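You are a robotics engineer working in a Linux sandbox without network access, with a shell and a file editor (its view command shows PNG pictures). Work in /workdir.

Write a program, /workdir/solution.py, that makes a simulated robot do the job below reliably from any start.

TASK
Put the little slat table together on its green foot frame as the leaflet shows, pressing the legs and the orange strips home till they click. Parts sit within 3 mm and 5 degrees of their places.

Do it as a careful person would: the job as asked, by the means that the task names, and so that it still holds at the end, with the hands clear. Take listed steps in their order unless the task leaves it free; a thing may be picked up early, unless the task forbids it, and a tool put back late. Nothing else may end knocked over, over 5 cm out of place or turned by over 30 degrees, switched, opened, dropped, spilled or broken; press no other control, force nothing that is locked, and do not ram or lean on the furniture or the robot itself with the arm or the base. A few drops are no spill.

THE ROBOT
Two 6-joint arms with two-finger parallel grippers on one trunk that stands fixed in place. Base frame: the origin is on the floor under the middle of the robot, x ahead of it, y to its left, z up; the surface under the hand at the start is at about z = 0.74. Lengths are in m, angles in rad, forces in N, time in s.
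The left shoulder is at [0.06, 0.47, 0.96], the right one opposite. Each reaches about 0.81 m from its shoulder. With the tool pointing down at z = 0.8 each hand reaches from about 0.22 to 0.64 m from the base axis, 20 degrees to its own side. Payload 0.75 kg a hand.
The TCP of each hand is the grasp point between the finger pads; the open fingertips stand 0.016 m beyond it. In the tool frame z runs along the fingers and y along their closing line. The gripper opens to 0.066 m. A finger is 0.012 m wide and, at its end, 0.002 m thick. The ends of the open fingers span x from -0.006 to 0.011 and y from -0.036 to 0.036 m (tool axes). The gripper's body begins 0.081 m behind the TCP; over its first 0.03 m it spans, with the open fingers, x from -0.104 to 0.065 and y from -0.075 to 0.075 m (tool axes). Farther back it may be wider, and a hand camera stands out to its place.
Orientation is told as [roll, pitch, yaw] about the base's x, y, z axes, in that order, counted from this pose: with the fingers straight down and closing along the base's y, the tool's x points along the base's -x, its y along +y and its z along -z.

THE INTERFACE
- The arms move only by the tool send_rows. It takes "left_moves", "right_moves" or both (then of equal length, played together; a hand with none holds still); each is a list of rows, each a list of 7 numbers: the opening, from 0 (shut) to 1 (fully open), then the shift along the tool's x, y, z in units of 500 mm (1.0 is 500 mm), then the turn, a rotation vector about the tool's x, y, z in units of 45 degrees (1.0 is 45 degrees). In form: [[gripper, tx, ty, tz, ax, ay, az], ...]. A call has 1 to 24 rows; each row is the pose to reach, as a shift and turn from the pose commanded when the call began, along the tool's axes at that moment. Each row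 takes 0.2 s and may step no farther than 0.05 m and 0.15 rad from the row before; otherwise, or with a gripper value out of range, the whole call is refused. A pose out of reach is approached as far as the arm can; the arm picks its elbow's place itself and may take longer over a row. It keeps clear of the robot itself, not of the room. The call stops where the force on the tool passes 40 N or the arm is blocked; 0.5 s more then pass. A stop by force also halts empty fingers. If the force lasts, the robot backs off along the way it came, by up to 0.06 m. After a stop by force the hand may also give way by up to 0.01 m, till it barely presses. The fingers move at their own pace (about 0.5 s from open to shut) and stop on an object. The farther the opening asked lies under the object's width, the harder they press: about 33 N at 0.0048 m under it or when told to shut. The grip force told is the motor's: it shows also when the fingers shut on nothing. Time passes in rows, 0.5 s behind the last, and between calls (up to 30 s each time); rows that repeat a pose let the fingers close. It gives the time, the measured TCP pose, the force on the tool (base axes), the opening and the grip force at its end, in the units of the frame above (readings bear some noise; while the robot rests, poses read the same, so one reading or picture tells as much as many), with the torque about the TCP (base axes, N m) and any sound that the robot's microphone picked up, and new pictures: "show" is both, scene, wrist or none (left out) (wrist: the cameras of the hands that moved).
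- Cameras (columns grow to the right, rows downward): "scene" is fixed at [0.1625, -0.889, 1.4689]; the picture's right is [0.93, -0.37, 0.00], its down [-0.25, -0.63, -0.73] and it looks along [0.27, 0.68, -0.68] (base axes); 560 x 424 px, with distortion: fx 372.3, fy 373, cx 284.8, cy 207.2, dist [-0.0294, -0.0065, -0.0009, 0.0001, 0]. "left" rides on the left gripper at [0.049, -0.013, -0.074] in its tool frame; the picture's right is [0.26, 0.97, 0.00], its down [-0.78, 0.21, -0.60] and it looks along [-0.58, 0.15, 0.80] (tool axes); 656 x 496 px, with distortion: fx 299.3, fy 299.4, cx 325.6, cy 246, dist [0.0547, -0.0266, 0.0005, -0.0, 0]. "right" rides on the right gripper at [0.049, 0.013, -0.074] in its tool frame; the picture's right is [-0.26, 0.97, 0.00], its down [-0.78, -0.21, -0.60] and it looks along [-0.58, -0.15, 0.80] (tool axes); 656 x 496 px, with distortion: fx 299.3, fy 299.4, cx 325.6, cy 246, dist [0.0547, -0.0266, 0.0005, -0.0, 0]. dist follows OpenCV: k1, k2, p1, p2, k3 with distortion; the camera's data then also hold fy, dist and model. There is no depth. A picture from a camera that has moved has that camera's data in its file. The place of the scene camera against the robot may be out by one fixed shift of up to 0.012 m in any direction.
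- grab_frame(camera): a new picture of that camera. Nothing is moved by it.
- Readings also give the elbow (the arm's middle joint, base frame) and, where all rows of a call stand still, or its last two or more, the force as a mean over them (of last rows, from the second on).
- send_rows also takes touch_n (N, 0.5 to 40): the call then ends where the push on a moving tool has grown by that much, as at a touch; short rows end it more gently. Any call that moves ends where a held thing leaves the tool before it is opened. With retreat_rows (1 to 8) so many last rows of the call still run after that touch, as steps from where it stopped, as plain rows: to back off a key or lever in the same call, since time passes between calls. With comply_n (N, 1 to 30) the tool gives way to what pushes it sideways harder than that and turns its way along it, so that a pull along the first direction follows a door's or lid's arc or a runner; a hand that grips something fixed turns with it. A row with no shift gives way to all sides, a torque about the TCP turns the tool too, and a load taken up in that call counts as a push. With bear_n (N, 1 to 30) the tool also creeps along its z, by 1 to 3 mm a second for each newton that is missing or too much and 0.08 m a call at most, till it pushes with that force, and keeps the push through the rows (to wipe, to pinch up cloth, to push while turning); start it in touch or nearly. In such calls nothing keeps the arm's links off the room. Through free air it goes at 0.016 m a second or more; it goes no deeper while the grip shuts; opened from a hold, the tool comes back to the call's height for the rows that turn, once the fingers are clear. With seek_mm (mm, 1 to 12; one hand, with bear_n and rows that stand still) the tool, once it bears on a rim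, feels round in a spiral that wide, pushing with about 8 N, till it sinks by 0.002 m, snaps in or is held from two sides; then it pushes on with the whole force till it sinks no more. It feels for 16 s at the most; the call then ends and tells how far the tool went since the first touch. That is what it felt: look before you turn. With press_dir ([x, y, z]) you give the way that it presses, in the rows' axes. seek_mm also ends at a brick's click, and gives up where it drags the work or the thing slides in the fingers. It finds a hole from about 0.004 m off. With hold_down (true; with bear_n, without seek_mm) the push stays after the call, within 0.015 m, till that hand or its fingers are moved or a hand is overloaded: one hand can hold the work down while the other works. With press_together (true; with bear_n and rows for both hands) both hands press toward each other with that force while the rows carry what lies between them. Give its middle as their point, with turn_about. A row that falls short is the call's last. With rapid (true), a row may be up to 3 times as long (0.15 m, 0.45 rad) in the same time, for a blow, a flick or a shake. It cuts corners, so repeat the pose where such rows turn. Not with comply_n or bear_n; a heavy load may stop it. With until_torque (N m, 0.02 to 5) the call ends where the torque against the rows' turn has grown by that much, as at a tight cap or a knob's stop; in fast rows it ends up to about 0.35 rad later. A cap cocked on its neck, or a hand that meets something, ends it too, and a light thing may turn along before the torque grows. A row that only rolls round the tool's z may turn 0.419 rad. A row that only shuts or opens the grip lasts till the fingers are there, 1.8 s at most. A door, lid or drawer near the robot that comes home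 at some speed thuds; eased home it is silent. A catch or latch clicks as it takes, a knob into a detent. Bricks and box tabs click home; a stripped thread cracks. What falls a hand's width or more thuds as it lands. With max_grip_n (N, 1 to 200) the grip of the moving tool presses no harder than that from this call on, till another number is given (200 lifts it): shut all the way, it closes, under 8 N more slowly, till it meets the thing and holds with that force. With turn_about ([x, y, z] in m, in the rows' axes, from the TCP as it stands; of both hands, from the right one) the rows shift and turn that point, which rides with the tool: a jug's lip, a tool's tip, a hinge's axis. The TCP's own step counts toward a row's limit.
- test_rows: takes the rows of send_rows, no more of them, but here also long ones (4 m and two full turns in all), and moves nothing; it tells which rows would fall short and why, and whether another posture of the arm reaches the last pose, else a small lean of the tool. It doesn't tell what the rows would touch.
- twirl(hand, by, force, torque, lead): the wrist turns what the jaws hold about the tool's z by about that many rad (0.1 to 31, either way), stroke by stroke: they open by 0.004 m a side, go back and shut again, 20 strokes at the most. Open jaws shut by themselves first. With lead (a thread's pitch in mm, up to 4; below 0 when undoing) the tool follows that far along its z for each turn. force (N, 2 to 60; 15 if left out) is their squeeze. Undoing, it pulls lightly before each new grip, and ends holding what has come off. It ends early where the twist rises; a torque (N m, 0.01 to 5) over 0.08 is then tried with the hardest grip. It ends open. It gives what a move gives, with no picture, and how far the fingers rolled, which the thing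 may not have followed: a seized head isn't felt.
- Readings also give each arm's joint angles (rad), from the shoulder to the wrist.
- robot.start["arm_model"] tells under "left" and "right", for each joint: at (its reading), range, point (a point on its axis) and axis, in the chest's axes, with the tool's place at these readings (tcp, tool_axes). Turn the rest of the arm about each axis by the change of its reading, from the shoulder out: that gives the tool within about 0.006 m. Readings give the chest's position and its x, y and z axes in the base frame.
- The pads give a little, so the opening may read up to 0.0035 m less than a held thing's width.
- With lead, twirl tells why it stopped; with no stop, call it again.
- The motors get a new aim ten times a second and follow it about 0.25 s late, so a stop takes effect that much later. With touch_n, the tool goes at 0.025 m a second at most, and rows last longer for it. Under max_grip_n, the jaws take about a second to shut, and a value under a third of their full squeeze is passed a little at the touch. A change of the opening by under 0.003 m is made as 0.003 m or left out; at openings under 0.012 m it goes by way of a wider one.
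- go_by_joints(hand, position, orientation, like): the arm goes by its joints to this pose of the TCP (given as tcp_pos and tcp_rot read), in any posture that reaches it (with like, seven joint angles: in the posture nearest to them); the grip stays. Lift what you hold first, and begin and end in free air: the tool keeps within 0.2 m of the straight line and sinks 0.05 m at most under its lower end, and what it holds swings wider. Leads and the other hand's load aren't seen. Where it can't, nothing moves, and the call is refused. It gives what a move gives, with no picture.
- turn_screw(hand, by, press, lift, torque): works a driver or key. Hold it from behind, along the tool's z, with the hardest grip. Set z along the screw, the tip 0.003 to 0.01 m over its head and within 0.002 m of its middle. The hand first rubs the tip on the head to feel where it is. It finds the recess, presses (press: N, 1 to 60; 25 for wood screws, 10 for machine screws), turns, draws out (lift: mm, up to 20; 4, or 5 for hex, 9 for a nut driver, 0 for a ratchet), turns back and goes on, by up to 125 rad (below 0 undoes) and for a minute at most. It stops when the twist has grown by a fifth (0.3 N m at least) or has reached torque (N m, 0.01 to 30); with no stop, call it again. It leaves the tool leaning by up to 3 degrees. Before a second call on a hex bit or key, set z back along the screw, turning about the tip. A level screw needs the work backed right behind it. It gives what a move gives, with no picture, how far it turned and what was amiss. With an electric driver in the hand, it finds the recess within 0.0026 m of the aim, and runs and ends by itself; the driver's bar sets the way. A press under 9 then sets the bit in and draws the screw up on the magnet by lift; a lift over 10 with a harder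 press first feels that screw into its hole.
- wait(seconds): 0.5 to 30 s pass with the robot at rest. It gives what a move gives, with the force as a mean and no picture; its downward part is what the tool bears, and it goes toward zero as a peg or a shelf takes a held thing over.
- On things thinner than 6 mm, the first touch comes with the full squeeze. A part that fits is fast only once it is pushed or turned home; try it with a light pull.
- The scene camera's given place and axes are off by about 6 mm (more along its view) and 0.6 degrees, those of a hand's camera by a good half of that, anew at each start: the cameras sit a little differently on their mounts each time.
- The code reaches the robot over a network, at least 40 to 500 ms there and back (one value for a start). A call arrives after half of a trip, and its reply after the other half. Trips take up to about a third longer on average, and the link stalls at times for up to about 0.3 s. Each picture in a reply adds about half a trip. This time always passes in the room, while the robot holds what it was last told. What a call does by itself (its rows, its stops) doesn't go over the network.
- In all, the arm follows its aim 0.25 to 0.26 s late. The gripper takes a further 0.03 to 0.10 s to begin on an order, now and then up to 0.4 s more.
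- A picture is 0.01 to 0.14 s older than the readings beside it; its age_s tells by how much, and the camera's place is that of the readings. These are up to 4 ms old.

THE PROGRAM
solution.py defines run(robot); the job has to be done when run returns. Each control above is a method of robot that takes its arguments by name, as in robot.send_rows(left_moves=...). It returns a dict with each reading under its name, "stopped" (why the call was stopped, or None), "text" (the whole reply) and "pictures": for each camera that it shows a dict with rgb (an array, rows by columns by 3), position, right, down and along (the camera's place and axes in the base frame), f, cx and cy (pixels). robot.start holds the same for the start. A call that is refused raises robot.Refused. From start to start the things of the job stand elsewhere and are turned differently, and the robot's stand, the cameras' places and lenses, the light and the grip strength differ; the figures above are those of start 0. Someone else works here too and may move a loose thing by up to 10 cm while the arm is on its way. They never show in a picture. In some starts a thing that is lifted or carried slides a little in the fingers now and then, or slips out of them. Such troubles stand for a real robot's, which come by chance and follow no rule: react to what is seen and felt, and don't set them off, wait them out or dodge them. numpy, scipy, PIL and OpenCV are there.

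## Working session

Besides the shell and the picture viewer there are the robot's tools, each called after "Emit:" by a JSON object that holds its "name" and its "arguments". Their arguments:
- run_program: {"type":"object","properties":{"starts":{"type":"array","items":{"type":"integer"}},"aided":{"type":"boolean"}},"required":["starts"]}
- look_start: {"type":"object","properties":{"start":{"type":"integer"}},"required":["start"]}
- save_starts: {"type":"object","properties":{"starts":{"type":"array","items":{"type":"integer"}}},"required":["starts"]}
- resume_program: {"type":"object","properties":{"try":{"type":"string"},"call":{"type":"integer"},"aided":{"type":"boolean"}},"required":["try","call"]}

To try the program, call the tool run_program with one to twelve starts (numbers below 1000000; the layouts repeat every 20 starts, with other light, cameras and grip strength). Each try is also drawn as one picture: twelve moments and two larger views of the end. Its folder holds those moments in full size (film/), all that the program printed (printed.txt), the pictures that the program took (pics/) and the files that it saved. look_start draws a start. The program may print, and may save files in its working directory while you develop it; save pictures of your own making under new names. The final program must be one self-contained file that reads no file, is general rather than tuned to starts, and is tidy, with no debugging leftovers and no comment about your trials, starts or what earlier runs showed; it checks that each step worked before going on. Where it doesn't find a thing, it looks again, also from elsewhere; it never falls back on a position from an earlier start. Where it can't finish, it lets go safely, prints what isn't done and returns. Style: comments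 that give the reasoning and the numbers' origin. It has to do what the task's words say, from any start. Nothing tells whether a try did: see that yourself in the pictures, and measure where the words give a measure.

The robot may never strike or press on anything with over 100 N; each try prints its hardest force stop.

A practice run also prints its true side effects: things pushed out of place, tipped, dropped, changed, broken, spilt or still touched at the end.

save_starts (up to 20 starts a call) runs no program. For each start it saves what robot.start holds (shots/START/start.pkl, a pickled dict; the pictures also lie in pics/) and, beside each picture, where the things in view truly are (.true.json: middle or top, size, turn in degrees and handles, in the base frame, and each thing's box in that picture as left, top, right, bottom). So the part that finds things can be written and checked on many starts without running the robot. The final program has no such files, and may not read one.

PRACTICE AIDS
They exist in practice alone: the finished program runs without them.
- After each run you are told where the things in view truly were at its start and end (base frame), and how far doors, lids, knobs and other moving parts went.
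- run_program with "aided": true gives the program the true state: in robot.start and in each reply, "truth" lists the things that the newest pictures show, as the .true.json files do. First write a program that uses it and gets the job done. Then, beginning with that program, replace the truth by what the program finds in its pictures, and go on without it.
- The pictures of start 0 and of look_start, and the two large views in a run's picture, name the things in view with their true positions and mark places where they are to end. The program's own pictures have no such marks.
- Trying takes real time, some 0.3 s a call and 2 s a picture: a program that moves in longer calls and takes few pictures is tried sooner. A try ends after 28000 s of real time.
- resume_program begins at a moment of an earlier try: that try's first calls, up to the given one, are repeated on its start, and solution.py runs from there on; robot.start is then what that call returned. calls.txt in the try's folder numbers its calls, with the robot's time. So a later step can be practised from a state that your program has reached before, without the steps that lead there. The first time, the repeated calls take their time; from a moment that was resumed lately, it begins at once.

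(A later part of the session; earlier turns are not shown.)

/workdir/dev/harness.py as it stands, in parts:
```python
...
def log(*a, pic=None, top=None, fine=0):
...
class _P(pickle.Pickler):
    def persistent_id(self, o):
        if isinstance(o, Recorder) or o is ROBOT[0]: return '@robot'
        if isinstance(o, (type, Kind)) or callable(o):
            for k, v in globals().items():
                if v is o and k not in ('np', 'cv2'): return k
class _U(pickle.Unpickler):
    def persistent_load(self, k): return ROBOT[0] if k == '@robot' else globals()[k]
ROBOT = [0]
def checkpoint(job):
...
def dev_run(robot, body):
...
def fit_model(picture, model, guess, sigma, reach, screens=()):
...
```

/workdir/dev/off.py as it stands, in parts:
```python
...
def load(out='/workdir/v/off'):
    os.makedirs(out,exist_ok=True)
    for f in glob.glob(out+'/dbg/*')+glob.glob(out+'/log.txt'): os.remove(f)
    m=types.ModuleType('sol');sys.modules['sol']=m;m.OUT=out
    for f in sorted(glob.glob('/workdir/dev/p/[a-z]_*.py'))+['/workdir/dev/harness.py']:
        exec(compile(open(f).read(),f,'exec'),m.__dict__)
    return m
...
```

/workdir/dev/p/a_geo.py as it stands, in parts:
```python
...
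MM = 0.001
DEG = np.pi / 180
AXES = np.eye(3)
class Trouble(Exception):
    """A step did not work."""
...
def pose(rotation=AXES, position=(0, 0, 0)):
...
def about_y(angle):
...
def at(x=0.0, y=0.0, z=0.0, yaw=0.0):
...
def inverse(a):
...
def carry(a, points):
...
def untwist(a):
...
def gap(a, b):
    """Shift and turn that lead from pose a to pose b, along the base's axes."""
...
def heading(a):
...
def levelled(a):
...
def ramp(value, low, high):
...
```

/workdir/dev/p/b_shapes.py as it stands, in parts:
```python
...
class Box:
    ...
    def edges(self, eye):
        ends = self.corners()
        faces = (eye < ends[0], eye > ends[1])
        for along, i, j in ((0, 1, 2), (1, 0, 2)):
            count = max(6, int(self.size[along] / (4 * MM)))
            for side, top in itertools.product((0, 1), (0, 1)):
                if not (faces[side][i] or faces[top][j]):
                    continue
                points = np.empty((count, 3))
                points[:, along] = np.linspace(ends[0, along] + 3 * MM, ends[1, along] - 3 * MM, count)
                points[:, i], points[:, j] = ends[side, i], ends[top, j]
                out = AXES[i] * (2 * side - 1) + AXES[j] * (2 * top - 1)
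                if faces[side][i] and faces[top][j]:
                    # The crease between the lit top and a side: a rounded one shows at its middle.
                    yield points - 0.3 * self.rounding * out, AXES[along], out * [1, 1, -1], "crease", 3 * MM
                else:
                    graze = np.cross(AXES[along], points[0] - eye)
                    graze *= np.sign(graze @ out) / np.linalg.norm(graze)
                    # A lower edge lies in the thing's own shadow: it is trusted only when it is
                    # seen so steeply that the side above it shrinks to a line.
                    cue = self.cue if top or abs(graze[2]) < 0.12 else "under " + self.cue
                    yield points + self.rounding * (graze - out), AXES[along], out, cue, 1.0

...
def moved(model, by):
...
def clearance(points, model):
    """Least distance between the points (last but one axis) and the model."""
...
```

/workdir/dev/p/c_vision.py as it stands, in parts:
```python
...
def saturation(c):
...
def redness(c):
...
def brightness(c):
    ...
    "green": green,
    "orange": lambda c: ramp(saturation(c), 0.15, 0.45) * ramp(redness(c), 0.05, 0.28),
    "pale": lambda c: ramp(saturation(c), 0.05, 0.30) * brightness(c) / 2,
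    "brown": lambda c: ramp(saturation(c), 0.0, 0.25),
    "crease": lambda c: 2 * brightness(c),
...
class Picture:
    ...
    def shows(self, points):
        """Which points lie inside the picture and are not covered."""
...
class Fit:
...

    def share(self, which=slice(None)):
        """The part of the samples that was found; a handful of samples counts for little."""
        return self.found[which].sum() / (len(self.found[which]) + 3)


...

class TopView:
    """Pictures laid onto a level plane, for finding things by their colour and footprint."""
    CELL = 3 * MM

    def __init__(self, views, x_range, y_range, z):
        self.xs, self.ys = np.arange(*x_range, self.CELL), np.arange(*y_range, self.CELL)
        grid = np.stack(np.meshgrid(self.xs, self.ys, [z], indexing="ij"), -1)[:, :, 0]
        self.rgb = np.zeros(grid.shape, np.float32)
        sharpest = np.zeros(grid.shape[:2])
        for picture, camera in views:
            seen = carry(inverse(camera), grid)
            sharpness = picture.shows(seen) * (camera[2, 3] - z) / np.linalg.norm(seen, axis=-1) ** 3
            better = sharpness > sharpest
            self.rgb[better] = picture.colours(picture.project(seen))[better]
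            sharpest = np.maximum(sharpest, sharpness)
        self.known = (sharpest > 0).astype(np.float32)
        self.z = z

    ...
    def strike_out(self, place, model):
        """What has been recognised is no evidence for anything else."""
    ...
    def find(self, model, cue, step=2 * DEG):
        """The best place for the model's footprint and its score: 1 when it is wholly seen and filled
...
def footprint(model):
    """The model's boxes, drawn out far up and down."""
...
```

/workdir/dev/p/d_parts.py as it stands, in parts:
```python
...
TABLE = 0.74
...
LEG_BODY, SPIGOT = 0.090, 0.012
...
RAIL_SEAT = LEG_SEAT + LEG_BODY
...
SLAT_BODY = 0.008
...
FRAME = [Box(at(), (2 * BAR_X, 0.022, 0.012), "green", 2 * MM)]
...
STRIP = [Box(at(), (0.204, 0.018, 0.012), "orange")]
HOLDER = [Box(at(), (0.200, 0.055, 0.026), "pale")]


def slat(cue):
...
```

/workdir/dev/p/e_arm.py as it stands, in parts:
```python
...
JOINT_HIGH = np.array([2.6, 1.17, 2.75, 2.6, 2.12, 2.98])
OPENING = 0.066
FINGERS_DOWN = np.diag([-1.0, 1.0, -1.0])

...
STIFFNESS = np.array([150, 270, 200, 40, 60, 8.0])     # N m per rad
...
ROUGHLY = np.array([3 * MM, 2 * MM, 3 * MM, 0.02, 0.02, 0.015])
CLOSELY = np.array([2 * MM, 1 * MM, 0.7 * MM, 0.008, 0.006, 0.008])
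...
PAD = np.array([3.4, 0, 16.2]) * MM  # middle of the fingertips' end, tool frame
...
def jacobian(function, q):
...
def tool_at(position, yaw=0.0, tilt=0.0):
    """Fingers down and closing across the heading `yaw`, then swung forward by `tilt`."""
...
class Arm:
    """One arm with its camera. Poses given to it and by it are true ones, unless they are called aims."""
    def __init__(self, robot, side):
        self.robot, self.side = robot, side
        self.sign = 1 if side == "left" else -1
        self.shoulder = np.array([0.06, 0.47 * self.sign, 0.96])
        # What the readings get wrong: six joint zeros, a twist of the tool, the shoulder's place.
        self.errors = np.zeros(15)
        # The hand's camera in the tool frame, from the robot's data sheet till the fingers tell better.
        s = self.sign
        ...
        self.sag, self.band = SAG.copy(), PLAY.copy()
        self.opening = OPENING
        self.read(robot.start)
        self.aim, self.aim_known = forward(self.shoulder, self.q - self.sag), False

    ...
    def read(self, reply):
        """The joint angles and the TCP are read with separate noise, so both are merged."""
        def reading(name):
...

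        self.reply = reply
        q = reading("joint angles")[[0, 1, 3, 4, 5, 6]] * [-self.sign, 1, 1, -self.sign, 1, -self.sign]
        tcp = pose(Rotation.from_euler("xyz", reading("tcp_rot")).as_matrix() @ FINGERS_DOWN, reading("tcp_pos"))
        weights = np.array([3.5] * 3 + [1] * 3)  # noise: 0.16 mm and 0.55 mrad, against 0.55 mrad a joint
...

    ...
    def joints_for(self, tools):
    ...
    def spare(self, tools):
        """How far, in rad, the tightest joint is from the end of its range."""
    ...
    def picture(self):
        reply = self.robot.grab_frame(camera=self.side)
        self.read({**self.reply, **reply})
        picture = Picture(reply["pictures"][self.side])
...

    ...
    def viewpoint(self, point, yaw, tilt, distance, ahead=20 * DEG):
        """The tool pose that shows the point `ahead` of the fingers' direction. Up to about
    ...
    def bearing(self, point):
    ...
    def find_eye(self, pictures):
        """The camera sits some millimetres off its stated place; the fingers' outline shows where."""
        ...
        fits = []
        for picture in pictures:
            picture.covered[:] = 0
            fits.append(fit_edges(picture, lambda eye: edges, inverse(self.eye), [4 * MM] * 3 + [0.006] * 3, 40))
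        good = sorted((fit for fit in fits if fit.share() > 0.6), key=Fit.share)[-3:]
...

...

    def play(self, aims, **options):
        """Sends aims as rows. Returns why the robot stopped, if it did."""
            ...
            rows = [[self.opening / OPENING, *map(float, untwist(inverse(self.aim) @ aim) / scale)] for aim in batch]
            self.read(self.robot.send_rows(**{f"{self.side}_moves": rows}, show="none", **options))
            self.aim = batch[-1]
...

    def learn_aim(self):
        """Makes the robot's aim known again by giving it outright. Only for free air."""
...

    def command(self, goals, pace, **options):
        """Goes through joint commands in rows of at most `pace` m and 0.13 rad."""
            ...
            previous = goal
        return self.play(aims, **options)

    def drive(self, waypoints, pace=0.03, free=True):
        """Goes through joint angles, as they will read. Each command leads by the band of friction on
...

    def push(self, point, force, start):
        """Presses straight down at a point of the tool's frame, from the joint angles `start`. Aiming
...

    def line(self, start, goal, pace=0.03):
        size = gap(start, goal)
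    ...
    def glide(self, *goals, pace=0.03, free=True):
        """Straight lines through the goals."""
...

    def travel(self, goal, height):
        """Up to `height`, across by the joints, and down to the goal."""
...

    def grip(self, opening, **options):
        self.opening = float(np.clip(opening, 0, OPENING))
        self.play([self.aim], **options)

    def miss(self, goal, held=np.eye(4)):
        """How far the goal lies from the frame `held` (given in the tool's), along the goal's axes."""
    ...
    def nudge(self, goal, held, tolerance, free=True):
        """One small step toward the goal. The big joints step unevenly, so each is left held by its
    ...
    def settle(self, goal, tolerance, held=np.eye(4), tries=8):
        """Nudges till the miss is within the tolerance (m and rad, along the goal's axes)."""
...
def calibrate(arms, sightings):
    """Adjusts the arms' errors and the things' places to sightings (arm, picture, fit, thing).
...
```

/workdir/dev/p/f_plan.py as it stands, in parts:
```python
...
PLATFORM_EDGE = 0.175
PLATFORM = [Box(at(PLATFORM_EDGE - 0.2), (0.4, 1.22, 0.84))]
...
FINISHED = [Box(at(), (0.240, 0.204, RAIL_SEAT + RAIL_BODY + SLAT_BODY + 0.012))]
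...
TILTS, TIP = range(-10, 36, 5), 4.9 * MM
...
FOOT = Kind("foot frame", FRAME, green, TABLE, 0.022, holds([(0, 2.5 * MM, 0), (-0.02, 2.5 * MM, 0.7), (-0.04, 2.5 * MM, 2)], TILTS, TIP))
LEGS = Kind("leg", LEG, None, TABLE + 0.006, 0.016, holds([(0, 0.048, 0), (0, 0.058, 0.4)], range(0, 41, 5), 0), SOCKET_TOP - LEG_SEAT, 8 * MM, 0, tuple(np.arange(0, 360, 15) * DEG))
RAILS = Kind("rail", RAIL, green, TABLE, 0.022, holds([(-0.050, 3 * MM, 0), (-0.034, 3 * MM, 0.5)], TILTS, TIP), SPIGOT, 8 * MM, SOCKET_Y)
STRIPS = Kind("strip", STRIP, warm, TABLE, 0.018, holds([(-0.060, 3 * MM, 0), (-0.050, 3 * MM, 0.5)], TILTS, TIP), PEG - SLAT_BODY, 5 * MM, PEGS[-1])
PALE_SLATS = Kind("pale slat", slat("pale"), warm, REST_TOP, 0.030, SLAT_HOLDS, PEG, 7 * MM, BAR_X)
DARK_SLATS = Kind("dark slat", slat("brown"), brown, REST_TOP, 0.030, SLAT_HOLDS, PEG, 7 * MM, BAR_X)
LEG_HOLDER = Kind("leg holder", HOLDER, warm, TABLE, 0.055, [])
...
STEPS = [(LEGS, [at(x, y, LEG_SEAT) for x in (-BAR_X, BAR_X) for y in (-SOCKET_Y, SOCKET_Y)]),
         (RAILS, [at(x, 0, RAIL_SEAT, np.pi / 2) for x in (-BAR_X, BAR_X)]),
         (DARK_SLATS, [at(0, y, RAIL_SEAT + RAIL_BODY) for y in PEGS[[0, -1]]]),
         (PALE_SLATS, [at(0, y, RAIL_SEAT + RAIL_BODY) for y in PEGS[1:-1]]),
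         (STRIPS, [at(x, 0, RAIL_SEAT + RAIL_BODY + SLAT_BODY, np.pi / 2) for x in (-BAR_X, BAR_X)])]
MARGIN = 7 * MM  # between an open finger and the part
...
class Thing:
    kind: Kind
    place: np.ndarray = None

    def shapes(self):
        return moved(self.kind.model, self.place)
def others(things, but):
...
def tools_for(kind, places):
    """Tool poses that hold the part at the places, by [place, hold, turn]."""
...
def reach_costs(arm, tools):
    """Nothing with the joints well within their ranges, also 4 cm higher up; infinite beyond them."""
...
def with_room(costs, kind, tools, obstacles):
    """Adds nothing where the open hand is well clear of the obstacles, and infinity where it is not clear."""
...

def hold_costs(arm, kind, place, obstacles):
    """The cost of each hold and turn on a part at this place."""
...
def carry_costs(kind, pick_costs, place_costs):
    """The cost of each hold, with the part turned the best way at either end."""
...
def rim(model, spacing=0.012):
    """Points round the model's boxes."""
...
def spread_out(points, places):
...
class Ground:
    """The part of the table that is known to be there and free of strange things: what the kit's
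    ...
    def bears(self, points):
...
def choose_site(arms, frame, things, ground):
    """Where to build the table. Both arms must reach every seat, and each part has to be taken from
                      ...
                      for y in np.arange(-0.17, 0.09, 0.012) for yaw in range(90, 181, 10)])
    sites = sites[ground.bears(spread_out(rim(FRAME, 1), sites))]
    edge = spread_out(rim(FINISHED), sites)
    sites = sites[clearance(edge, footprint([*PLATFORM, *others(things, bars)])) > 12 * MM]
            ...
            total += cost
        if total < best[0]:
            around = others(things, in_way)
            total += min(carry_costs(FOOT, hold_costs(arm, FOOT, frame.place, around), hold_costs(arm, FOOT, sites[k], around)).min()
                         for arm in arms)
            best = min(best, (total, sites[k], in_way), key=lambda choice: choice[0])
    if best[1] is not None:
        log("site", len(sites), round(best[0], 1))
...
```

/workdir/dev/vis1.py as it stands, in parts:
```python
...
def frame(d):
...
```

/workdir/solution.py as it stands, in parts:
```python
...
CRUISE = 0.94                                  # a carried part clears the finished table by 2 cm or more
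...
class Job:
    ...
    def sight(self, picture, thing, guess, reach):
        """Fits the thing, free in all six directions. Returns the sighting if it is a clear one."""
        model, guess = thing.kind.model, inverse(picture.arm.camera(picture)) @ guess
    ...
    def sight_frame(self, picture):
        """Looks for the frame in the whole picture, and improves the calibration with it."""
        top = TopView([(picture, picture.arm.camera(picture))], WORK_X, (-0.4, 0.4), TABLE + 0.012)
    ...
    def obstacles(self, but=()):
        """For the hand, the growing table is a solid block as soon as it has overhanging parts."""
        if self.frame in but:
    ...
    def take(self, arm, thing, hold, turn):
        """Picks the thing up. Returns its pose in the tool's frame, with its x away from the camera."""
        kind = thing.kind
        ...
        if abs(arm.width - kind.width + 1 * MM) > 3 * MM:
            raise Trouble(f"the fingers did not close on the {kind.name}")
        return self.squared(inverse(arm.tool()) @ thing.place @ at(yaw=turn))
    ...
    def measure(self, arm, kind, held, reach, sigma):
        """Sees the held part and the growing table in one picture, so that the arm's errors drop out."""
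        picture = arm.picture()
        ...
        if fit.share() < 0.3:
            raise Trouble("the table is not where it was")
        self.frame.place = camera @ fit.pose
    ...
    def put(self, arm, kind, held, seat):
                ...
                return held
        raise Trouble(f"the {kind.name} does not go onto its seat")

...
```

```bash
cd /workdir; cp -r dev/p dev/p_old1; python - <<'E'
s=open('dev/p/c_vision.py').read()
s=s.replace('''    "orange": lambda c: ramp(saturation(c), 0.15, 0.45) * ramp(redness(c), 0.05, 0.28),
    "pale": lambda c: ramp(saturation(c), 0.05, 0.30) * brightness(c) / 2,
''','''    "orange": lambda c: ramp(saturation(c), 0.15, 0.45) * ramp(redness(c), 0.05, 0.28) + 1.5 * np.log(c[..., 0] + 10),
    "pale": lambda c: 0.8 * ramp(saturation(c), 0.05, 0.30) + 1.2 * brightness(c),
''')
s=s.replace('''    def share(self, which=slice(None)):
        """The part of the samples that was found; a handful of samples counts for little."""
        return self.found[which].sum() / (len(self.found[which]) + 3)
''','''    def shares(self):
        """The part of the samples that was found, for each axis that edges run along. A bar's sides
        fit wherever it is slid along them, so its few crosswise edges have to count by themselves."""
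        axis = np.abs(self.along).argmax(1)
        return np.array([self.found[axis == k].sum() / ((axis == k).sum() + 2) for k in range(3) if (axis == k).sum() > 4] or [0.0])

    def share(self):
        return self.shares().mean()
''')
s=s.replace('''class TopView:''','''def best_fit(picture, model, guess, sigma, reaches, screens=()):
    """A wide search can be led astray by neighbouring edges: it has to fit clearly better than a narrow one."""
    best = None
    for reach in reaches:
        fit = fit_model(picture, model, guess, sigma, reach, screens)
        if best is None or fit.share() > best.share() + 0.05:
            best = fit
    return best


class TopView:''')
open('dev/p/c_vision.py','w').write(s)

s=open('dev/p/b_shapes.py').read()
s=s.replace("count = max(6, int(self.size[along] / (4 * MM)))","count = max(10, int(self.size[along] / (4 * MM)))")
open('dev/p/b_shapes.py','w').write(s)

s=open('dev/p/e_arm.py').read()
s=s.replace('''        self.opening = OPENING
        self.read(robot.start)''','''        self.opening, self.snapped = OPENING, False
        self.read(robot.start)''')
s=s.replace('''        self.reply = reply
        q =''','''        self.reply = reply
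        self.snapped |= any(word in str(reply.get("heard")) for word in ("snap", "click"))
        q =''')
s=s.replace("self.read({**self.reply, **reply})",'self.read({**self.reply, "heard": None, **reply})')
a=s.index("    def push(self");b=s.index("    def line(self")
s=s[:a]+'''    def press(self, point, forces):
        """Presses straight down at a point of the tool's frame, harder and harder till something
        snaps. Aiming deeper would not do: the soft joints would push as much sideways. So each
        joint's command leads by just the torque that the force takes of it."""
        start = self.q
        leads = -jacobian(lambda q: self.tool(q) @ at(*point), start)[2] / STIFFNESS
        for force in forces:
            if self.snapped or self.force[2] > 34:  # at 40 N the robot would stop
                break
            stop = self.command([start - self.sag + force * leads + self.band * np.tanh(force * leads / 0.01)], 0.012)
            log("push", force, gap(self.tool(start), self.tool())[:3] * 1000, self.force)
            if stop:
                break
        self.drive([self.q], free=False)

'''+s[b:]
a=s.index("    def travel(self");b=s.index("    def grip(self")
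s=s[:a]+'''    def travel(self, goal, held=None):
        """Up to cruising height, across by the joints, and down to the goal. What is held stays level."""
        def raised(tool):
            return at(z=max(0, CRUISE - tool[2, 3])) @ tool

        if not self.aim_known:
            self.glide(raised(self.tool()))
            self.learn_aim()
        up = self.line(self.tool(), raised(self.tool()))
        down = self.line(goal, raised(goal))[::-1] + [self.joints_for(goal)]
        across = []
        for q in np.linspace(up[-1], down[0], 2 + int(np.abs(down[0] - up[-1]).max() / 0.3))[1:-1]:
            middle = self.tool(q)
            if held is not None and self.joints_for(levelled(middle @ held) @ inverse(held))[4] < JOINT_HIGH[4]:
                middle = levelled(middle @ held) @ inverse(held)
            across.append(self.line(middle, raised(middle))[-1])
        self.drive(up + across + down)

'''+s[b:]
s=s.replace('''        self.play([self.aim], **options)
''','''        self.play([self.aim])

    def holds(self, width):
        """The pads give, so the opening reads about 1 mm under the width."""
        return abs(self.width - width + 1 * MM) < 3 * MM
''').replace("def grip(self, opening, **options):","def grip(self, opening):")
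s=s.replace("def play(self, aims, **options):","def play(self, aims):").replace(', show="none", **options))',', show="none"))')
s=s.replace("def command(self, goals, pace, **options):","def command(self, goals, pace):").replace("self.play(aims, **options)","self.play(aims)")
s=s.replace('''FINGERS_DOWN = np''','''CRUISE = 0.94  # with the TCP this high, a carried part clears all that stands on the table by 2 cm
FINGERS_DOWN = np''')
open('dev/p/e_arm.py','w').write(s)

s=open('dev/p/f_plan.py').read()
s=s.replace("PEG - SLAT_BODY, 5 * MM","PEG - SLAT_BODY, 4 * MM")
s=s.replace('''    kind: Kind
    place: np.ndarray = None
''','''    kind: Kind
    place: np.ndarray = None  # where it lies, or where it was taken from
    held: np.ndarray = None   # its pose in the tool's frame while it is in a hand
''')
s=s.replace('''    sites = sites[ground.bears(spread_out(rim(FRAME, 1), sites))]
''','''    sites = np.concatenate([[frame.place], sites[ground.bears(spread_out(rim(FRAME, 1), sites))]])
''')
s=s.replace('''        if total < best[0]:
            around = others(things, in_way)
            total += min(carry_costs(FOOT, hold_costs(arm, FOOT, frame.place, around), hold_costs(arm, FOOT, sites[k], around)).min()
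                         for arm in arms)
            best = min(best, (total, sites[k], in_way), key=lambda choice: choice[0])
''','''        if total < best[0] and not np.allclose(sites[k], frame.place):
            around = others(things, in_way)
            total += min(carry_costs(FOOT, hold_costs(arm, FOOT, frame.place, around), hold_costs(arm, FOOT, sites[k], around)).min()
                         for arm in arms)
        best = min(best, (total, sites[k], in_way), key=lambda choice: choice[0])
''')
s+='''

def choose_spot(arms, thing, seats, now, later, ground):
    """Where to lay a part so that it can be taken from there to the seats. `now` and `later` are what
    stands about when it is laid down and when it is taken up again."""
    kind = thing.kind
    spots = np.array([at(x, y, TABLE, yaw * DEG) for x in np.arange(0.2, 0.62, 0.015)
                      for y in np.arange(-0.55, 0.55, 0.015) for yaw in range(0, 180, 15)])
    spots = spots[ground.bears(spread_out(rim(kind.model, 1), spots))]
    spots = spots[clearance(spread_out(rim(kind.model), spots), footprint([*PLATFORM, *now, *later])) > 12 * MM]
    if not len(spots):
        raise Trouble(f"there is no room to lay the {kind.name} aside")
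    tools = tools_for(kind, spots)
    reaching = [reach_costs(arm, tools) for arm in arms]
    picking = [hold_costs(arm, kind, thing.place, now) for arm in arms]
    placing = [reach_costs(arm, tools_for(kind, seats)).min(-1, keepdims=True).max(0) for arm in arms]

    def trip(one_end, other_end):
        return np.min([carry_costs(kind, a, b).min(-1) for a, b in zip(one_end, other_end)], axis=0)

    bounds, best = trip(picking, reaching) + trip(reaching, placing), (np.inf, None)
    for k in np.argsort(bounds)[:600]:
        if bounds[k] >= best[0]:
            break
        laying, taking = ([with_room(costs[k], kind, tools[k], [*PLATFORM, *around]) for costs in reaching] for around in (now, later))
        best = min(best, (trip(picking, laying) + trip(taking, placing), spots[k]), key=lambda choice: choice[0])
    if best[1] is None:
        raise Trouble(f"the {kind.name} cannot be brought within reach")
    log("spot", len(spots), round(best[0], 1), best[1][:2, 3] * 1000)
    return best[1]
'''
open('dev/p/f_plan.py','w').write(s)
E
cat > dev/p/g_job.py <<'E'
# ---------------------------------------------------------------- the job

WORK_X, WORK_Y = (0.13, 0.78), (-0.72, 0.68)  # what the arms can reach of the table
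KIT = ((RAILS, 2), (STRIPS, 2), (LEG_HOLDER, 1), (PALE_SLATS, 4), (DARK_SLATS, 2))
# How far off a thing may be before a fit (m and rad): at first sight, once it is known to lie
# level, when it was seen a moment ago, and between the fingers.
LOOSE = np.array([0.01] * 3 + [0.03] * 3)
LYING = np.array([4 * MM, 4 * MM, 1.2 * MM, 0.006, 0.006, 0.03])
JUST_SEEN = np.array([1.5 * MM, 1.5 * MM, 0.8 * MM, 0.004, 0.004, 0.007])
IN_HAND = np.array([2 * MM, 0.4 * MM, 1.2 * MM, 0.01, 0.03, 0.01])


class Job:
    def __init__(self, robot):
        self.right, self.left = Arm(robot, "right"), Arm(robot, "left")
        self.arms = (self.right, self.left)
        self.at_work = list(self.arms)  # the arms that are not parked
        self.frame = Thing(FOOT)
        self.things = []  # what still lies about
        self.built = []   # (kind, seat) of what has been put on the frame
        self.sightings = []
        self.ground = None

    def of_kind(self, kind):
        return [thing for thing in self.things if thing.kind is kind]

    def assembly(self):
        """The foot frame and what stands on it, in its frame."""
        return FRAME + [shape for kind, seat in self.built for shape in moved(kind.model, seat)]

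    def obstacles(self, but):
        """For the hand, the growing table is a solid block as soon as it has overhanging parts."""
        if but is self.frame:
            return others(self.things, [])
        table = FINISHED if any(kind is not LEGS for kind, _ in self.built) else self.assembly()
        return others(self.things, [but]) + moved(table, self.frame.place)

    def clear_for(self, working=None):
        """Only one arm works at a time; the other waits in front of its shoulder."""
        for arm in self.at_work:
            if arm is not working:
                arm.travel(tool_at((0.30, 0.45 * arm.sign, 1.02)))
        self.at_work = [working] if working else []

    # -- getting to know the arms and the table

    def view(self, arm, point, turn=0, tilt=0):
        """A picture of the point from well above, if the arm can take one."""
        for lean, distance in itertools.product((0, 10, 20, -10, 30, -20, 40), (0.31, 0.36, 0.42)):
            goal = arm.viewpoint(point, arm.bearing(point) + turn * DEG, (tilt + lean) * DEG, distance, 16 * DEG)
            if arm.spare(goal) > 0.05 and goal[2, 3] > CRUISE - 0.02:
                self.clear_for(arm)
                arm.travel(goal)
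                return [arm.picture()]
        return []

    def sight(self, picture, thing, guess, reach):
        """Fits the thing, free in all six directions. Returns the sighting if it is a clear one."""
        model = self.assembly() if thing is self.frame else thing.kind.model
        guess = inverse(picture.arm.camera(picture)) @ guess
        if picture.shows(carry(guess, rim(model))).mean() < 0.5:
            return []
        fit = fit_model(picture, model, guess, LOOSE * reach / 12, reach)
        return [(picture.arm, picture, fit, thing)] if fit.found.mean() > 0.45 and fit.found.sum() > 40 else []

    def sight_frame(self, picture):
        """Looks for the frame in the whole picture, and improves the calibration with it."""
        top = TopView([picture], WORK_X, (-0.4, 0.4), TABLE + 0.012)
        guess = at(z=TABLE) @ top.find(FRAME, green, 4 * DEG)[1]
        if self.frame.place is not None and guess[:3, 0] @ self.frame.place[:3, 0] < 0:
            guess = guess @ at(yaw=np.pi)
        sighting = self.sight(picture, self.frame, guess, 20)
        if sighting:
            self.frame.place = guess if self.frame.place is None else self.frame.place
            self.sightings += sighting
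            calibrate(self.arms, self.sightings)
        return bool(sighting)

    def survey(self, arm):
        """Pictures of the arm's side of the table from 0.4 m above, then of the frame with the wrist
        in three different postures, which show how the joints' readings are off."""
        self.clear_for(arm)
        pictures = []
        for x, y, yaw, tilt in ((0.28, 0.46, -15, -10), (0.50, 0.40, 0, 5), (0.40, 0.24, 0, 0), (0.28, 0.18, -15, -10)):
            arm.travel(tool_at((x, y * arm.sign, 1.05), yaw * DEG * arm.sign, tilt * DEG))
            pictures.append(arm.picture())
        arm.find_eye(pictures)
        any(map(self.sight_frame, pictures[::-1]))
        for x, y in itertools.product((0.45, 0.33, 0.57), (0.05, -0.08, 0.18)):
            if self.frame.place is None:
                pictures += self.view(arm, (x, y, TABLE))
                self.sight_frame(pictures[-1])
        if self.frame.place is None:
            raise Trouble("the foot frame is nowhere to be seen")
        for turn, tilt in ((-50, 0), (0, 25), (50, 0)):
            for picture in self.view(arm, self.frame.place[:3, 3], turn, tilt):
                pictures.append(picture)
                self.sight_frame(picture)
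        return pictures

    def search(self, top, pictures, thing):
        """Tries the likeliest places for the thing till its model fits a picture there."""
        kind = thing.kind
        for _ in range(3):
            score, place = top.find(kind.model, kind.cue)
            top.strike_out(place, kind.model)
            place = at(z=kind.level) @ place
            sightings = [found for picture in pictures for found in self.sight(picture, thing, place, 12)]
            log("search", kind.name, round(score, 2), place[:2, 3] * 1000, round(heading(place) / DEG), len(sightings))
            if sightings:
                thing.place = place
                return sightings
        return []

    def find_kit(self, pictures):
        """Searches the pictures for the parts that are not yet found. Tells whether all are."""
        top = TopView(pictures, WORK_X, WORK_Y, TABLE + 0.016)
        log("top", top=top)
        for thing in (self.frame, *self.things):
            top.strike_out(thing.place, thing.kind.model)
        for kind, count in KIT:
            for _ in range(count - len(self.of_kind(kind))):
                thing = Thing(kind)
                self.sightings += self.search(top, pictures, thing)
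                if thing.place is not None:
                    self.things.append(thing)
        off = calibrate(self.arms, self.sightings)
        log("off", np.percentile(off, [50, 90, 100]), [arm.errors * 1000 for arm in self.arms])
        return all(len(self.of_kind(kind)) == count for kind, count in KIT)

    def get_bearings(self):
        self.clear_for()
        pictures = self.survey(self.right) + self.survey(self.left)
        for xs, ys in (((0.30, 0.48), (0.15, 0.40)), ((0.22, 0.39, 0.58), (0.05, 0.30, 0.55)), ((), ())):
            if self.find_kit(pictures):
                break
            for arm, x, y in itertools.product(self.arms[::-1], xs, ys):
                pictures += self.view(arm, (x, y * arm.sign, TABLE))
        else:
            raise Trouble("not all parts of the kit are to be seen")
        holder, = self.of_kind(LEG_HOLDER)
        self.things += [Thing(LEGS, holder.place @ at(x, 0, LEGS.level - TABLE)) for x in HOLDER_HOLES]
        self.ground = Ground([self.frame, *self.things])
        self.sightings = []

    def find_again(self, arm, thing):
        """Searches round the place where the thing was last known to be."""
        middle, pictures = at(*thing.place[:2, 3], TABLE, arm.bearing(thing.place[:3, 3])), []
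        wanted = self.of_kind(LEG_HOLDER)[0] if thing.kind is LEGS else thing
        before = wanted.place
        for ahead, aside in ((0, 0), (-0.1, 0), (0.1, 0), (0, 0.15), (0, -0.15), (-0.2, 0), (0.2, 0)):
            point = carry(middle, (ahead, aside, 0))
            pictures += self.view(arm, point) or self.view(self.arms[arm is self.right], point)
            top = TopView(pictures, WORK_X, WORK_Y, wanted.kind.level + 0.012)
            log("top", top=top)
            for other in (self.frame, *self.things):
                if other is not wanted and other.kind is not LEGS:
                    top.strike_out(other.place, other.kind.model)
            sightings = self.search(top, pictures, wanted)
            if sightings:
                _, picture, fit, _ = max(sightings, key=lambda sighting: sighting[2].found.sum())
                wanted.place = picture.arm.camera(picture) @ fit.pose
                log("again", wanted.kind.name, untwist(wanted.place) * 1000, pic=(picture, fit))
                if wanted.place[:3, 0] @ before[:3, 0] < 0:
                    wanted.place = wanted.place @ at(yaw=np.pi)
                if thing.kind is LEGS:
                    for leg in self.of_kind(LEGS):
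                        leg.place = at(z=leg.place[2, 3]) @ (at(z=-wanted.place[2, 3]) @ levelled(wanted.place)) @ inverse(at(z=leg.place[2, 3] - before[2, 3]) @ before) @ leg.place
                return
        raise Trouble(f"the {thing.kind.name} is nowhere to be seen")

    # -- taking a part and laying it down

    def look_at(self, arm, thing, reaches, sigma):
        """Brings the thing's place up to date; it has to be about where it was."""
        picture = arm.picture()
        camera = arm.camera(picture)
        near = [other for other in self.things if other is not thing and np.linalg.norm(gap(other.place, thing.place)[:2]) < 0.12]
        fit = best_fit(picture, thing.kind.model, inverse(camera) @ thing.place, sigma, reaches, moved(others(near, []), inverse(thing.place)))
        log("look", thing.kind.name, len(fit.found), fit.shares() * 100, untwist(inverse(thing.place) @ camera @ fit.pose) * 1000, pic=(picture, fit))
        if fit.share() < 0.35 or fit.shares().min() < 0.15:
            raise Trouble(f"the {thing.kind.name} is not where it was")
        thing.place = camera @ fit.pose

    def take(self, arm, thing, hold, turn):
        """Picks the thing up."""
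        def goal(above):
            return at(z=above) @ thing.place @ hold

        kind, thing.place = thing.kind, thing.place @ at(yaw=turn)
        body = kind.model[0]
        # With the fingertips this much higher, they pass over the thing.
        clear = (body.size[2] if isinstance(body, Box) else body.height) - carry(hold, PAD)[2] + 0.012
        self.clear_for(arm)
        arm.opening = kind.width + 2 * MARGIN
        arm.travel(goal(max(clear + 0.01, 0.05)))
        self.look_at(arm, thing, (8, 24), LYING)
        arm.glide(goal(clear))
        arm.settle(goal(clear), ROUGHLY)
        arm.glide(goal(3 * MM), pace=0.012)
        arm.settle(goal(0), CLOSELY)
        self.look_at(arm, thing, (4, 12), JUST_SEEN * [1.5, 1.5, 1.5, 1.5, 1.5, 2])
        arm.settle(goal(0), CLOSELY * 1.5)
        arm.grip(0)
        log("gripped", round(arm.width * 1000, 1), arm.miss(goal(0)) * 1000)
        if not arm.holds(kind.width):
            raise Trouble(f"the fingers did not close on the {kind.name}")
        # The pads centre a part and turn it square to them; it keeps its place and pitch along them.
        held = inverse(arm.tool()) @ thing.place
        thing.held = pose(about_y(np.arctan2(held[0, 2], held[2, 2])), held[:3, 3] * [1, 0, 1])
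        # Straight up, except that a part under the platform's edge is first drawn out.
        start = arm.tool()
        overlap = max(0, PLATFORM_EDGE + 0.015 - rim(thing.shapes())[:, 0].min()) if kind is not LEGS else 0
        arm.glide(at(z=0.03) @ start, pace=0.012)
        if overlap:
            arm.glide(at(overlap, 0, 0.04) @ start)

    def release(self, arm, thing, rise):
        """Opens a little, so as not to push the neighbours, and rises."""
        arm.grip(thing.kind.width + (2 * MARGIN if thing.kind in (FOOT, LEGS) else 4 * MM))
        thing.held = None
        arm.glide(at(z=rise) @ arm.tool())

    def lay_down(self, arm, thing, place):
        def goal(above):
            return at(z=above) @ place @ inverse(thing.held)

        entry = HOLDER[0].size[2] if thing.kind is LEGS else 0
        arm.travel(goal(entry + 0.03), thing.held)
        self.look_in_hand(arm.picture(), thing, (4, 12, 32))
        arm.glide(goal(entry + 0.01))
        arm.settle(at(z=entry + 0.006) @ place, ROUGHLY, thing.held)
        arm.glide(goal(-1 * MM), pace=0.005, free=False)
        log("laid", arm.miss(place, thing.held) * 1000)
        lies = arm.tool() @ thing.held
        thing.place = at(*lies[:2, 3], place[2, 3], heading(lies))
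        self.release(arm, thing, 0.03)

    def choose_hold(self, things, place, on_top=False):
        """The best way to carry one of the things to the place: arm, thing, hold, and the part's turn
        at either end. On top of the table nothing stands in the hand's way."""
        best = (np.inf, None)
        for arm, thing in itertools.product(self.arms, things):
            kind, around = thing.kind, self.obstacles(thing)
            picking = hold_costs(arm, kind, thing.place, around if thing.place[2, 3] < TABLE + RAIL_SEAT - 0.01 else [])
            placing = hold_costs(arm, kind, place, [] if on_top else around)
            costs = carry_costs(kind, picking, placing) + (arm not in self.at_work) / 2
            k = costs.argmin()
            way = (arm, thing, kind.holds[k][0], kind.turns[picking[k].argmin()], kind.turns[placing[k].argmin()])
            best = min(best, (costs[k], way), key=lambda choice: choice[0])
        log("HOLD", things[0].kind.name, round(best[0], 1), *((best[1][0].side, untwist(best[1][2] @ inverse(pose(FINGERS_DOWN)))[[0, 4]] * 1000) if best[1] else ()))
        return best[1]

    def recover(self, arm, thing):
        """After a mishap: lays back what the hand still holds, or else looks where the thing is now."""
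        if thing.held is not None and arm.holds(thing.kind.width):
            self.lay_down(arm, thing, thing.place)
            return
        if thing.held is not None and thing.kind is not LEGS:
            thing.place = at(*(arm.tool() @ thing.held)[:2, 3], TABLE, heading(thing.place))
        self.release(arm, thing, 0.03)
        arm.opening = OPENING
        self.find_again(arm, thing)

    def shift(self, thing, choose_place):
        """Lays a thing elsewhere on the table."""
        for attempts_left in range(3, -1, -1):
            place = choose_place()
            way = self.choose_hold([thing], place)
            if way is None:
                raise Trouble(f"the {thing.kind.name} cannot be moved")
            arm, _, hold, turn, turn_there = way
            try:
                self.take(arm, thing, hold, turn)
                self.lay_down(arm, thing, place @ at(yaw=turn_there))
                return
            except Trouble as trouble:
                log("TROUBLE", trouble)
                self.recover(arm, thing)
                if not attempts_left:
                    raise

    def lay_aside(self, thing, site):
        seats = site @ np.array(dict(STEPS)[thing.kind])
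        later = others(self.things, [thing]) + moved(FINISHED, site)
        self.shift(thing, lambda: choose_spot(self.arms, thing, seats, self.obstacles(thing), later, self.ground))

    def make_room(self):
        """Moves the foot frame to where both arms can work on it."""
        site, in_way = choose_site(self.arms, self.frame, self.things, self.ground)
        log("SITE", self.frame.place[:2, 3] * 1000, heading(self.frame.place) / DEG, site[:2, 3] * 1000, heading(site) / DEG, [t.kind.name for t in in_way])
        for thing in in_way:
            self.lay_aside(thing, site)
        if not np.allclose(site, self.frame.place):
            self.shift(self.frame, lambda: site)

    # -- putting a part on the frame

    def look_in_hand(self, picture, thing, reaches):
        """A part may have slid along the pads or pivoted between them."""
        arm, kind = picture.arm, thing.kind
        pivot = at(*carry(inverse(thing.held), PAD - [0, 0, 3 * MM]))
        fit = best_fit(picture, moved(kind.model, inverse(pivot)), inverse(arm.eye) @ thing.held @ pivot, IN_HAND, reaches)
        held = arm.eye @ fit.pose @ inverse(pivot)
        log("in hand", kind.name, len(fit.found), fit.shares() * 100, untwist(inverse(thing.held @ pivot) @ held @ pivot) * 1000, pic=(picture, fit))
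        if not arm.holds(kind.width):
            raise Trouble(f"the {kind.name} is no longer in the hand")
        if fit.share() > 0.3:
            thing.held = held

    def look_at_table(self, picture, part, place, reaches, sigma):
        """Brings the growing table's place up to date. A part at `place` hides some of it."""
        camera, before = picture.arm.camera(picture), self.frame.place
        fit = best_fit(picture, self.assembly(), inverse(camera) @ before, sigma, reaches, moved(part.kind.model, inverse(before) @ place))
        log("table", len(fit.found), fit.shares() * 100, untwist(inverse(before) @ camera @ fit.pose) * 1000, pic=(picture, fit))
        if fit.found.sum() < max(25, 0.3 * len(fit.found)):
            raise Trouble("the table is not where it was")
        self.frame.place = camera @ fit.pose

    def measure(self, arm, thing, reaches, sigma):
        """Sees the held part and the growing table in one picture, so that the arm's errors drop out."""
        picture = arm.picture()
        self.look_in_hand(picture, thing, (3, 10, 32))
        self.look_at_table(picture, thing, arm.tool() @ thing.held, reaches, sigma)

    def engage(self, arm, thing, seat):
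        """Lowers the held part till its holes, or a leg's foot, have gone in."""
        def goal(above, aside=0.0):
            return self.frame.place @ seat @ at(0, aside, kind.entry + above)

        def tool(above, aside=0.0):
            return goal(above, aside) @ inverse(thing.held)

        kind = thing.kind
        fine = np.array([0.7 * MM, 0.6 * MM, 1.2 * MM, 0.012, 0.009, 0.03 if kind is LEGS else 0.005])
        self.frame.place = at(*self.frame.place[:2, 3], TABLE, heading(self.frame.place))
        # A long part would hide its own seat, so the first look is taken from beside it.
        arm.travel(tool(0.022, 0 if kind is LEGS else 0.022 * np.sign(-seat[:3, 1] @ seat[:3, 3])), thing.held)
        self.measure(arm, thing, (8, 24), LYING)
        for _ in range(4):
            arm.glide(tool(0.014), tool(0.006), pace=0.012)
            arm.settle(goal(4 * MM), 2 * fine, thing.held)
            self.measure(arm, thing, (4, 12), JUST_SEEN)
            arm.settle(goal(3 * MM), fine, thing.held)
            log("hover", arm.miss(goal(0), thing.held) * 1000)
            for depths in (np.linspace(0, kind.depth, 4), [kind.depth] * 2):
                for depth in depths:
                    arm.nudge(goal(-depth), thing.held, fine, free=False)
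                log("engaged", arm.miss(goal(0), thing.held) * 1000, arm.force)
                self.measure(arm, thing, (4, 12), JUST_SEEN)
                # An end that has landed beside its hole stays at the height of entry.
                holes = carry(inverse(goal(0)) @ arm.tool() @ thing.held, kind.holes) - kind.holes
                log("holes", holes.ravel() * 1000)
                if holes[:, 2].max() < -0.35 * kind.depth and np.abs(holes[:, :2]).max() < 3 * MM:
                    return
        raise Trouble(f"the {kind.name} does not go onto its seat")

    def press_on(self, arm, point, forces):
        """Presses with the shut fingertips on top of something."""
        tilts = np.arange(0, 46, 5) * DEG
        tools = np.array([tool_at(point + TIP * np.sin(tilt) * AXES[2], arm.bearing(point), tilt) @ at(*-PAD) for tilt in tilts])
        costs = reach_costs(arm, tools) + (tilts / (30 * DEG)) ** 2
        if costs.min() == np.inf:
            raise Trouble("the place to press on is out of reach")
        tool = tools[costs.argmin()]
        arm.grip(0)
        arm.glide(at(z=0.03) @ tool, at(z=0.013) @ tool)
        arm.settle(at(z=0.010) @ tool, ROUGHLY)
        arm.glide(at(z=2 * MM) @ tool, pace=0.004, free=False)
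        arm.press(PAD, forces)
        arm.glide(at(z=0.03) @ arm.tool())

    def drive_leg_home(self, arm, leg, seat):
        place = self.frame.place @ seat
        arm.glide(at(z=5 * MM) @ place @ inverse(leg.held), at(z=1 * MM) @ place @ inverse(leg.held), pace=0.004, free=False)
        arm.press(leg.held[:3, 3], (5, 9, 13, 17))
        if not arm.snapped:
            # The leg slides in the grip at about 19 N. Held by its spigot, its shoulder takes the push.
            arm.grip(LEGS.width + 2 * MARGIN)
            tips = carry(arm.tool(), PAD)
            on_spigot = at(*carry(place, (0, 0, LEG_BODY + 6 * MM + TIP * np.hypot(*arm.tool()[:2, 2]))) - tips) @ arm.tool()
            arm.glide(on_spigot, pace=0.012)
            arm.settle(on_spigot, CLOSELY)
            arm.grip(0)
            log("spigot", round(arm.width * 1000, 1))
            for _ in range(2):
                arm.press(PAD, (12, 18, 22, 26, 30, 33))
        self.release(arm, leg, 0.07)
        return arm.snapped

    def sits(self, arm, thing, seat):
        """Looks whether a part that has been let go lies on its seat."""
        arm.grip(thing.kind.width + 0.02)
        picture = arm.picture()
        self.look_at_table(picture, thing, thing.place, (4, 12), JUST_SEEN * 1.5)
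        camera, kind, place = arm.camera(picture), thing.kind, self.frame.place @ seat
        fit = best_fit(picture, kind.model, inverse(camera) @ place, [2 * MM, 2 * MM, 4 * MM, 0.03, 0.04, 0.02], (3, 8, 24),
                       moved(self.assembly(), inverse(seat)))
        thing.place = camera @ fit.pose
        off = carry(inverse(place) @ thing.place, kind.holes) - kind.holes
        log("sits", kind.name, len(fit.found), fit.shares() * 100, off.ravel() * 1000, pic=(picture, fit))
        return fit.share() > 0.4 and np.abs(off).max() < 3 * MM

    def bring_home(self, arm, thing, seat):
        """Lets go of an engaged part and sees to it that it is right down."""
        if thing.kind is LEGS:
            return self.drive_leg_home(arm, thing, seat)
        self.release(arm, thing, 0.035)
        thing.place = self.frame.place @ seat
        height = thing.kind.model[0].size[2]
        if thing.kind is STRIPS:
            self.sits(arm, thing, seat)
            for x in (0, -0.034, 0.034):
                if not arm.snapped:
                    self.press_on(arm, carry(self.frame.place @ seat, (x, 0, height)), (5, 10, 14, 18, 22, 26, 30))
            return arm.snapped
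        if self.sits(arm, thing, seat):
            return True
        # A part that sticks askew on its pegs is helped down at its higher end.
        looking_from = arm.tool()
        self.press_on(arm, max(carry(thing.place, [(x, 0, height) for x in (-0.034, 0.034)]), key=lambda point: point[2]), (3, 6))
        arm.glide(looking_from)
        return self.sits(arm, thing, seat)

    def mount(self, kind, seat):
        """Puts one part of this kind on its seat."""
        spare_parts = self.of_kind(kind)
        for _ in range(6):
            way = self.choose_hold(spare_parts, self.frame.place @ seat, on_top=kind is not LEGS)
            if way is None:
                self.lay_aside(spare_parts[0], self.frame.place)
                continue
            arm, thing, hold, turn, turn_there = way
            try:
                self.take(arm, thing, hold, turn)
                arm.snapped = False
                self.engage(arm, thing, seat @ at(yaw=turn_there))
                thing.place = self.frame.place @ seat @ at(yaw=turn_there)
                if self.bring_home(arm, thing, seat @ at(yaw=turn_there)):
                    self.things.remove(thing)
                    self.built.append((kind, seat))
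                    return
                log("TROUBLE not home")
                spare_parts = [thing]
            except Trouble as trouble:
                log("TROUBLE", trouble)
                self.recover(arm, thing)
        raise Trouble(f"the {kind.name} could not be fitted")

    def build(self):
        for kind, seats in STEPS:
            # The far seats come first, so that the hand need not reach over the near ones.
            shoulder = (self.left if kind in (DARK_SLATS, PALE_SLATS) else self.right).shoulder
            for seat in sorted(seats, key=lambda seat: -np.linalg.norm((self.frame.place @ seat)[:3, 3] - shoulder)):
                if not any(seat is done for _, done in self.built):
                    self.mount(kind, seat)
                    checkpoint(self)

    def not_done(self):
        counts = [(kind, len(seats) - sum(kind is done for done, _ in self.built)) for kind, seats in STEPS]
        return ", ".join(f"{count} x {kind.name}" for kind, count in counts if count)
E
python - <<'E'
s=open('/workdir/dev/p/c_vision.py').read()
s=s.replace("def __init__(self, views, x_range","def __init__(self, pictures, x_range").replace('''        for picture, camera in views:
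''','''        for picture in pictures:
            camera = picture.arm.camera(picture)
''')
open('/workdir/dev/p/c_vision.py','w').write(s)
s=open('/workdir/dev/p/d_parts.py').read()
s=s.replace('''"pale")]
''','''"pale")]
HOLDER_HOLES = (-0.075, -0.025, 0.025, 0.075)
''',1)
open('/workdir/dev/p/d_parts.py','w').write(s)
s=open('/workdir/dev/p/f_plan.py').read()
s=s.replace('''def hold_costs(arm, kind, place, obstacles):''','''def hold_costs(arm, kind, place, obstacles):''')
open('/workdir/dev/p/f_plan.py','w').write(s)
s=open('/workdir/dev/harness.py').read()
s=s.replace('''        if isinstance(o, (type, Kind)) or callable(o):''','''        for i, (_, seats) in enumerate(STEPS):
            for j, seat in enumerate(seats):
                if o is seat: return f'@seat {i} {j}'
        if isinstance(o, (type, Kind)) or callable(o):''')
s=s.replace("return ROBOT[0] if k == '@robot' else globals()[k]","return ROBOT[0] if k == '@robot' else STEPS[int(k.split()[1])][1][int(k.split()[2])] if k.startswith('@seat') else globals()[k]")
open('/workdir/dev/harness.py','w').write(s)
E
cat > dev/xa.py <<'E'
def body(robot):
    job=Job(robot)
    try:
        job.get_bearings();checkpoint(job)
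        job.make_room();checkpoint(job)
        job.build()
    except Trouble as t:
        log('GAVE UP',t,job.not_done());print('GAVE UP',t,job.not_done())
    job.clear_for()
def run(robot): dev_run(robot, body)
E
dev/mk.sh dev/xa.py; cat dev/t_plan.py | head -30
```

```text
import sys,time;sys.path.insert(0,'/workdir/dev')
from ev import *
S=load('/workdir/v/off'+sys.argv[1]);r=replay(S,'011_start100');R,L=S.Arm(r,'right'),S.Arm(r,'left');DEG=S.DEG;at=S.at
K={'pegged rail':S.RAILS,'keeper strip':S.STRIPS,'pale slat':S.PALE_SLATS,'dark slat':S.DARK_SLATS,'table leg':S.LEGS,'leg holder':S.LEG_HOLDER}
S.log=lambda *a,**k:print(*a,end=' ')
for s in range(int(sys.argv[1]),20,2):
    tp=true_places(S,s);things=[S.Thing(K[n],p) for n in K for p in tp[n]];frame=S.Thing(S.FOOT,tp['foot frame'][0]);t=time.time()
    print(s,end=' ')
    try: site,way=S.choose_site((R,L),frame,things,S.Ground([frame,*things]))
    except S.Trouble as e: print(e);continue
    print(site[:2,3],round(S.heading(site)/DEG),[w.kind.name for w in way],'%.0fs'%(time.time()-t),flush=True)
    im=np.full((330,650,3),255,np.uint8);px=lambda P:np.c_[325-P[:,1]*500,(0.78-P[:,0])*500].astype(np.int32)
    for th in things+[frame]:
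        for b in th.shapes():
            if isinstance(b,S.Box): cv2.polylines(im,[px(S.rim([b],1))],True,(0,0,255) if th in way else (180,180,180) if th is frame else (0,0,0))
    cv2.polylines(im,[px(S.rim(S.moved(S.FINISHED,site),1))],True,(255,0,0));cv2.putText(im,str(s),(5,25),0,1,(0,0,0),2);cv2.imwrite(f'/tmp/pl{s:02d}.png',im[40:,40:])
```

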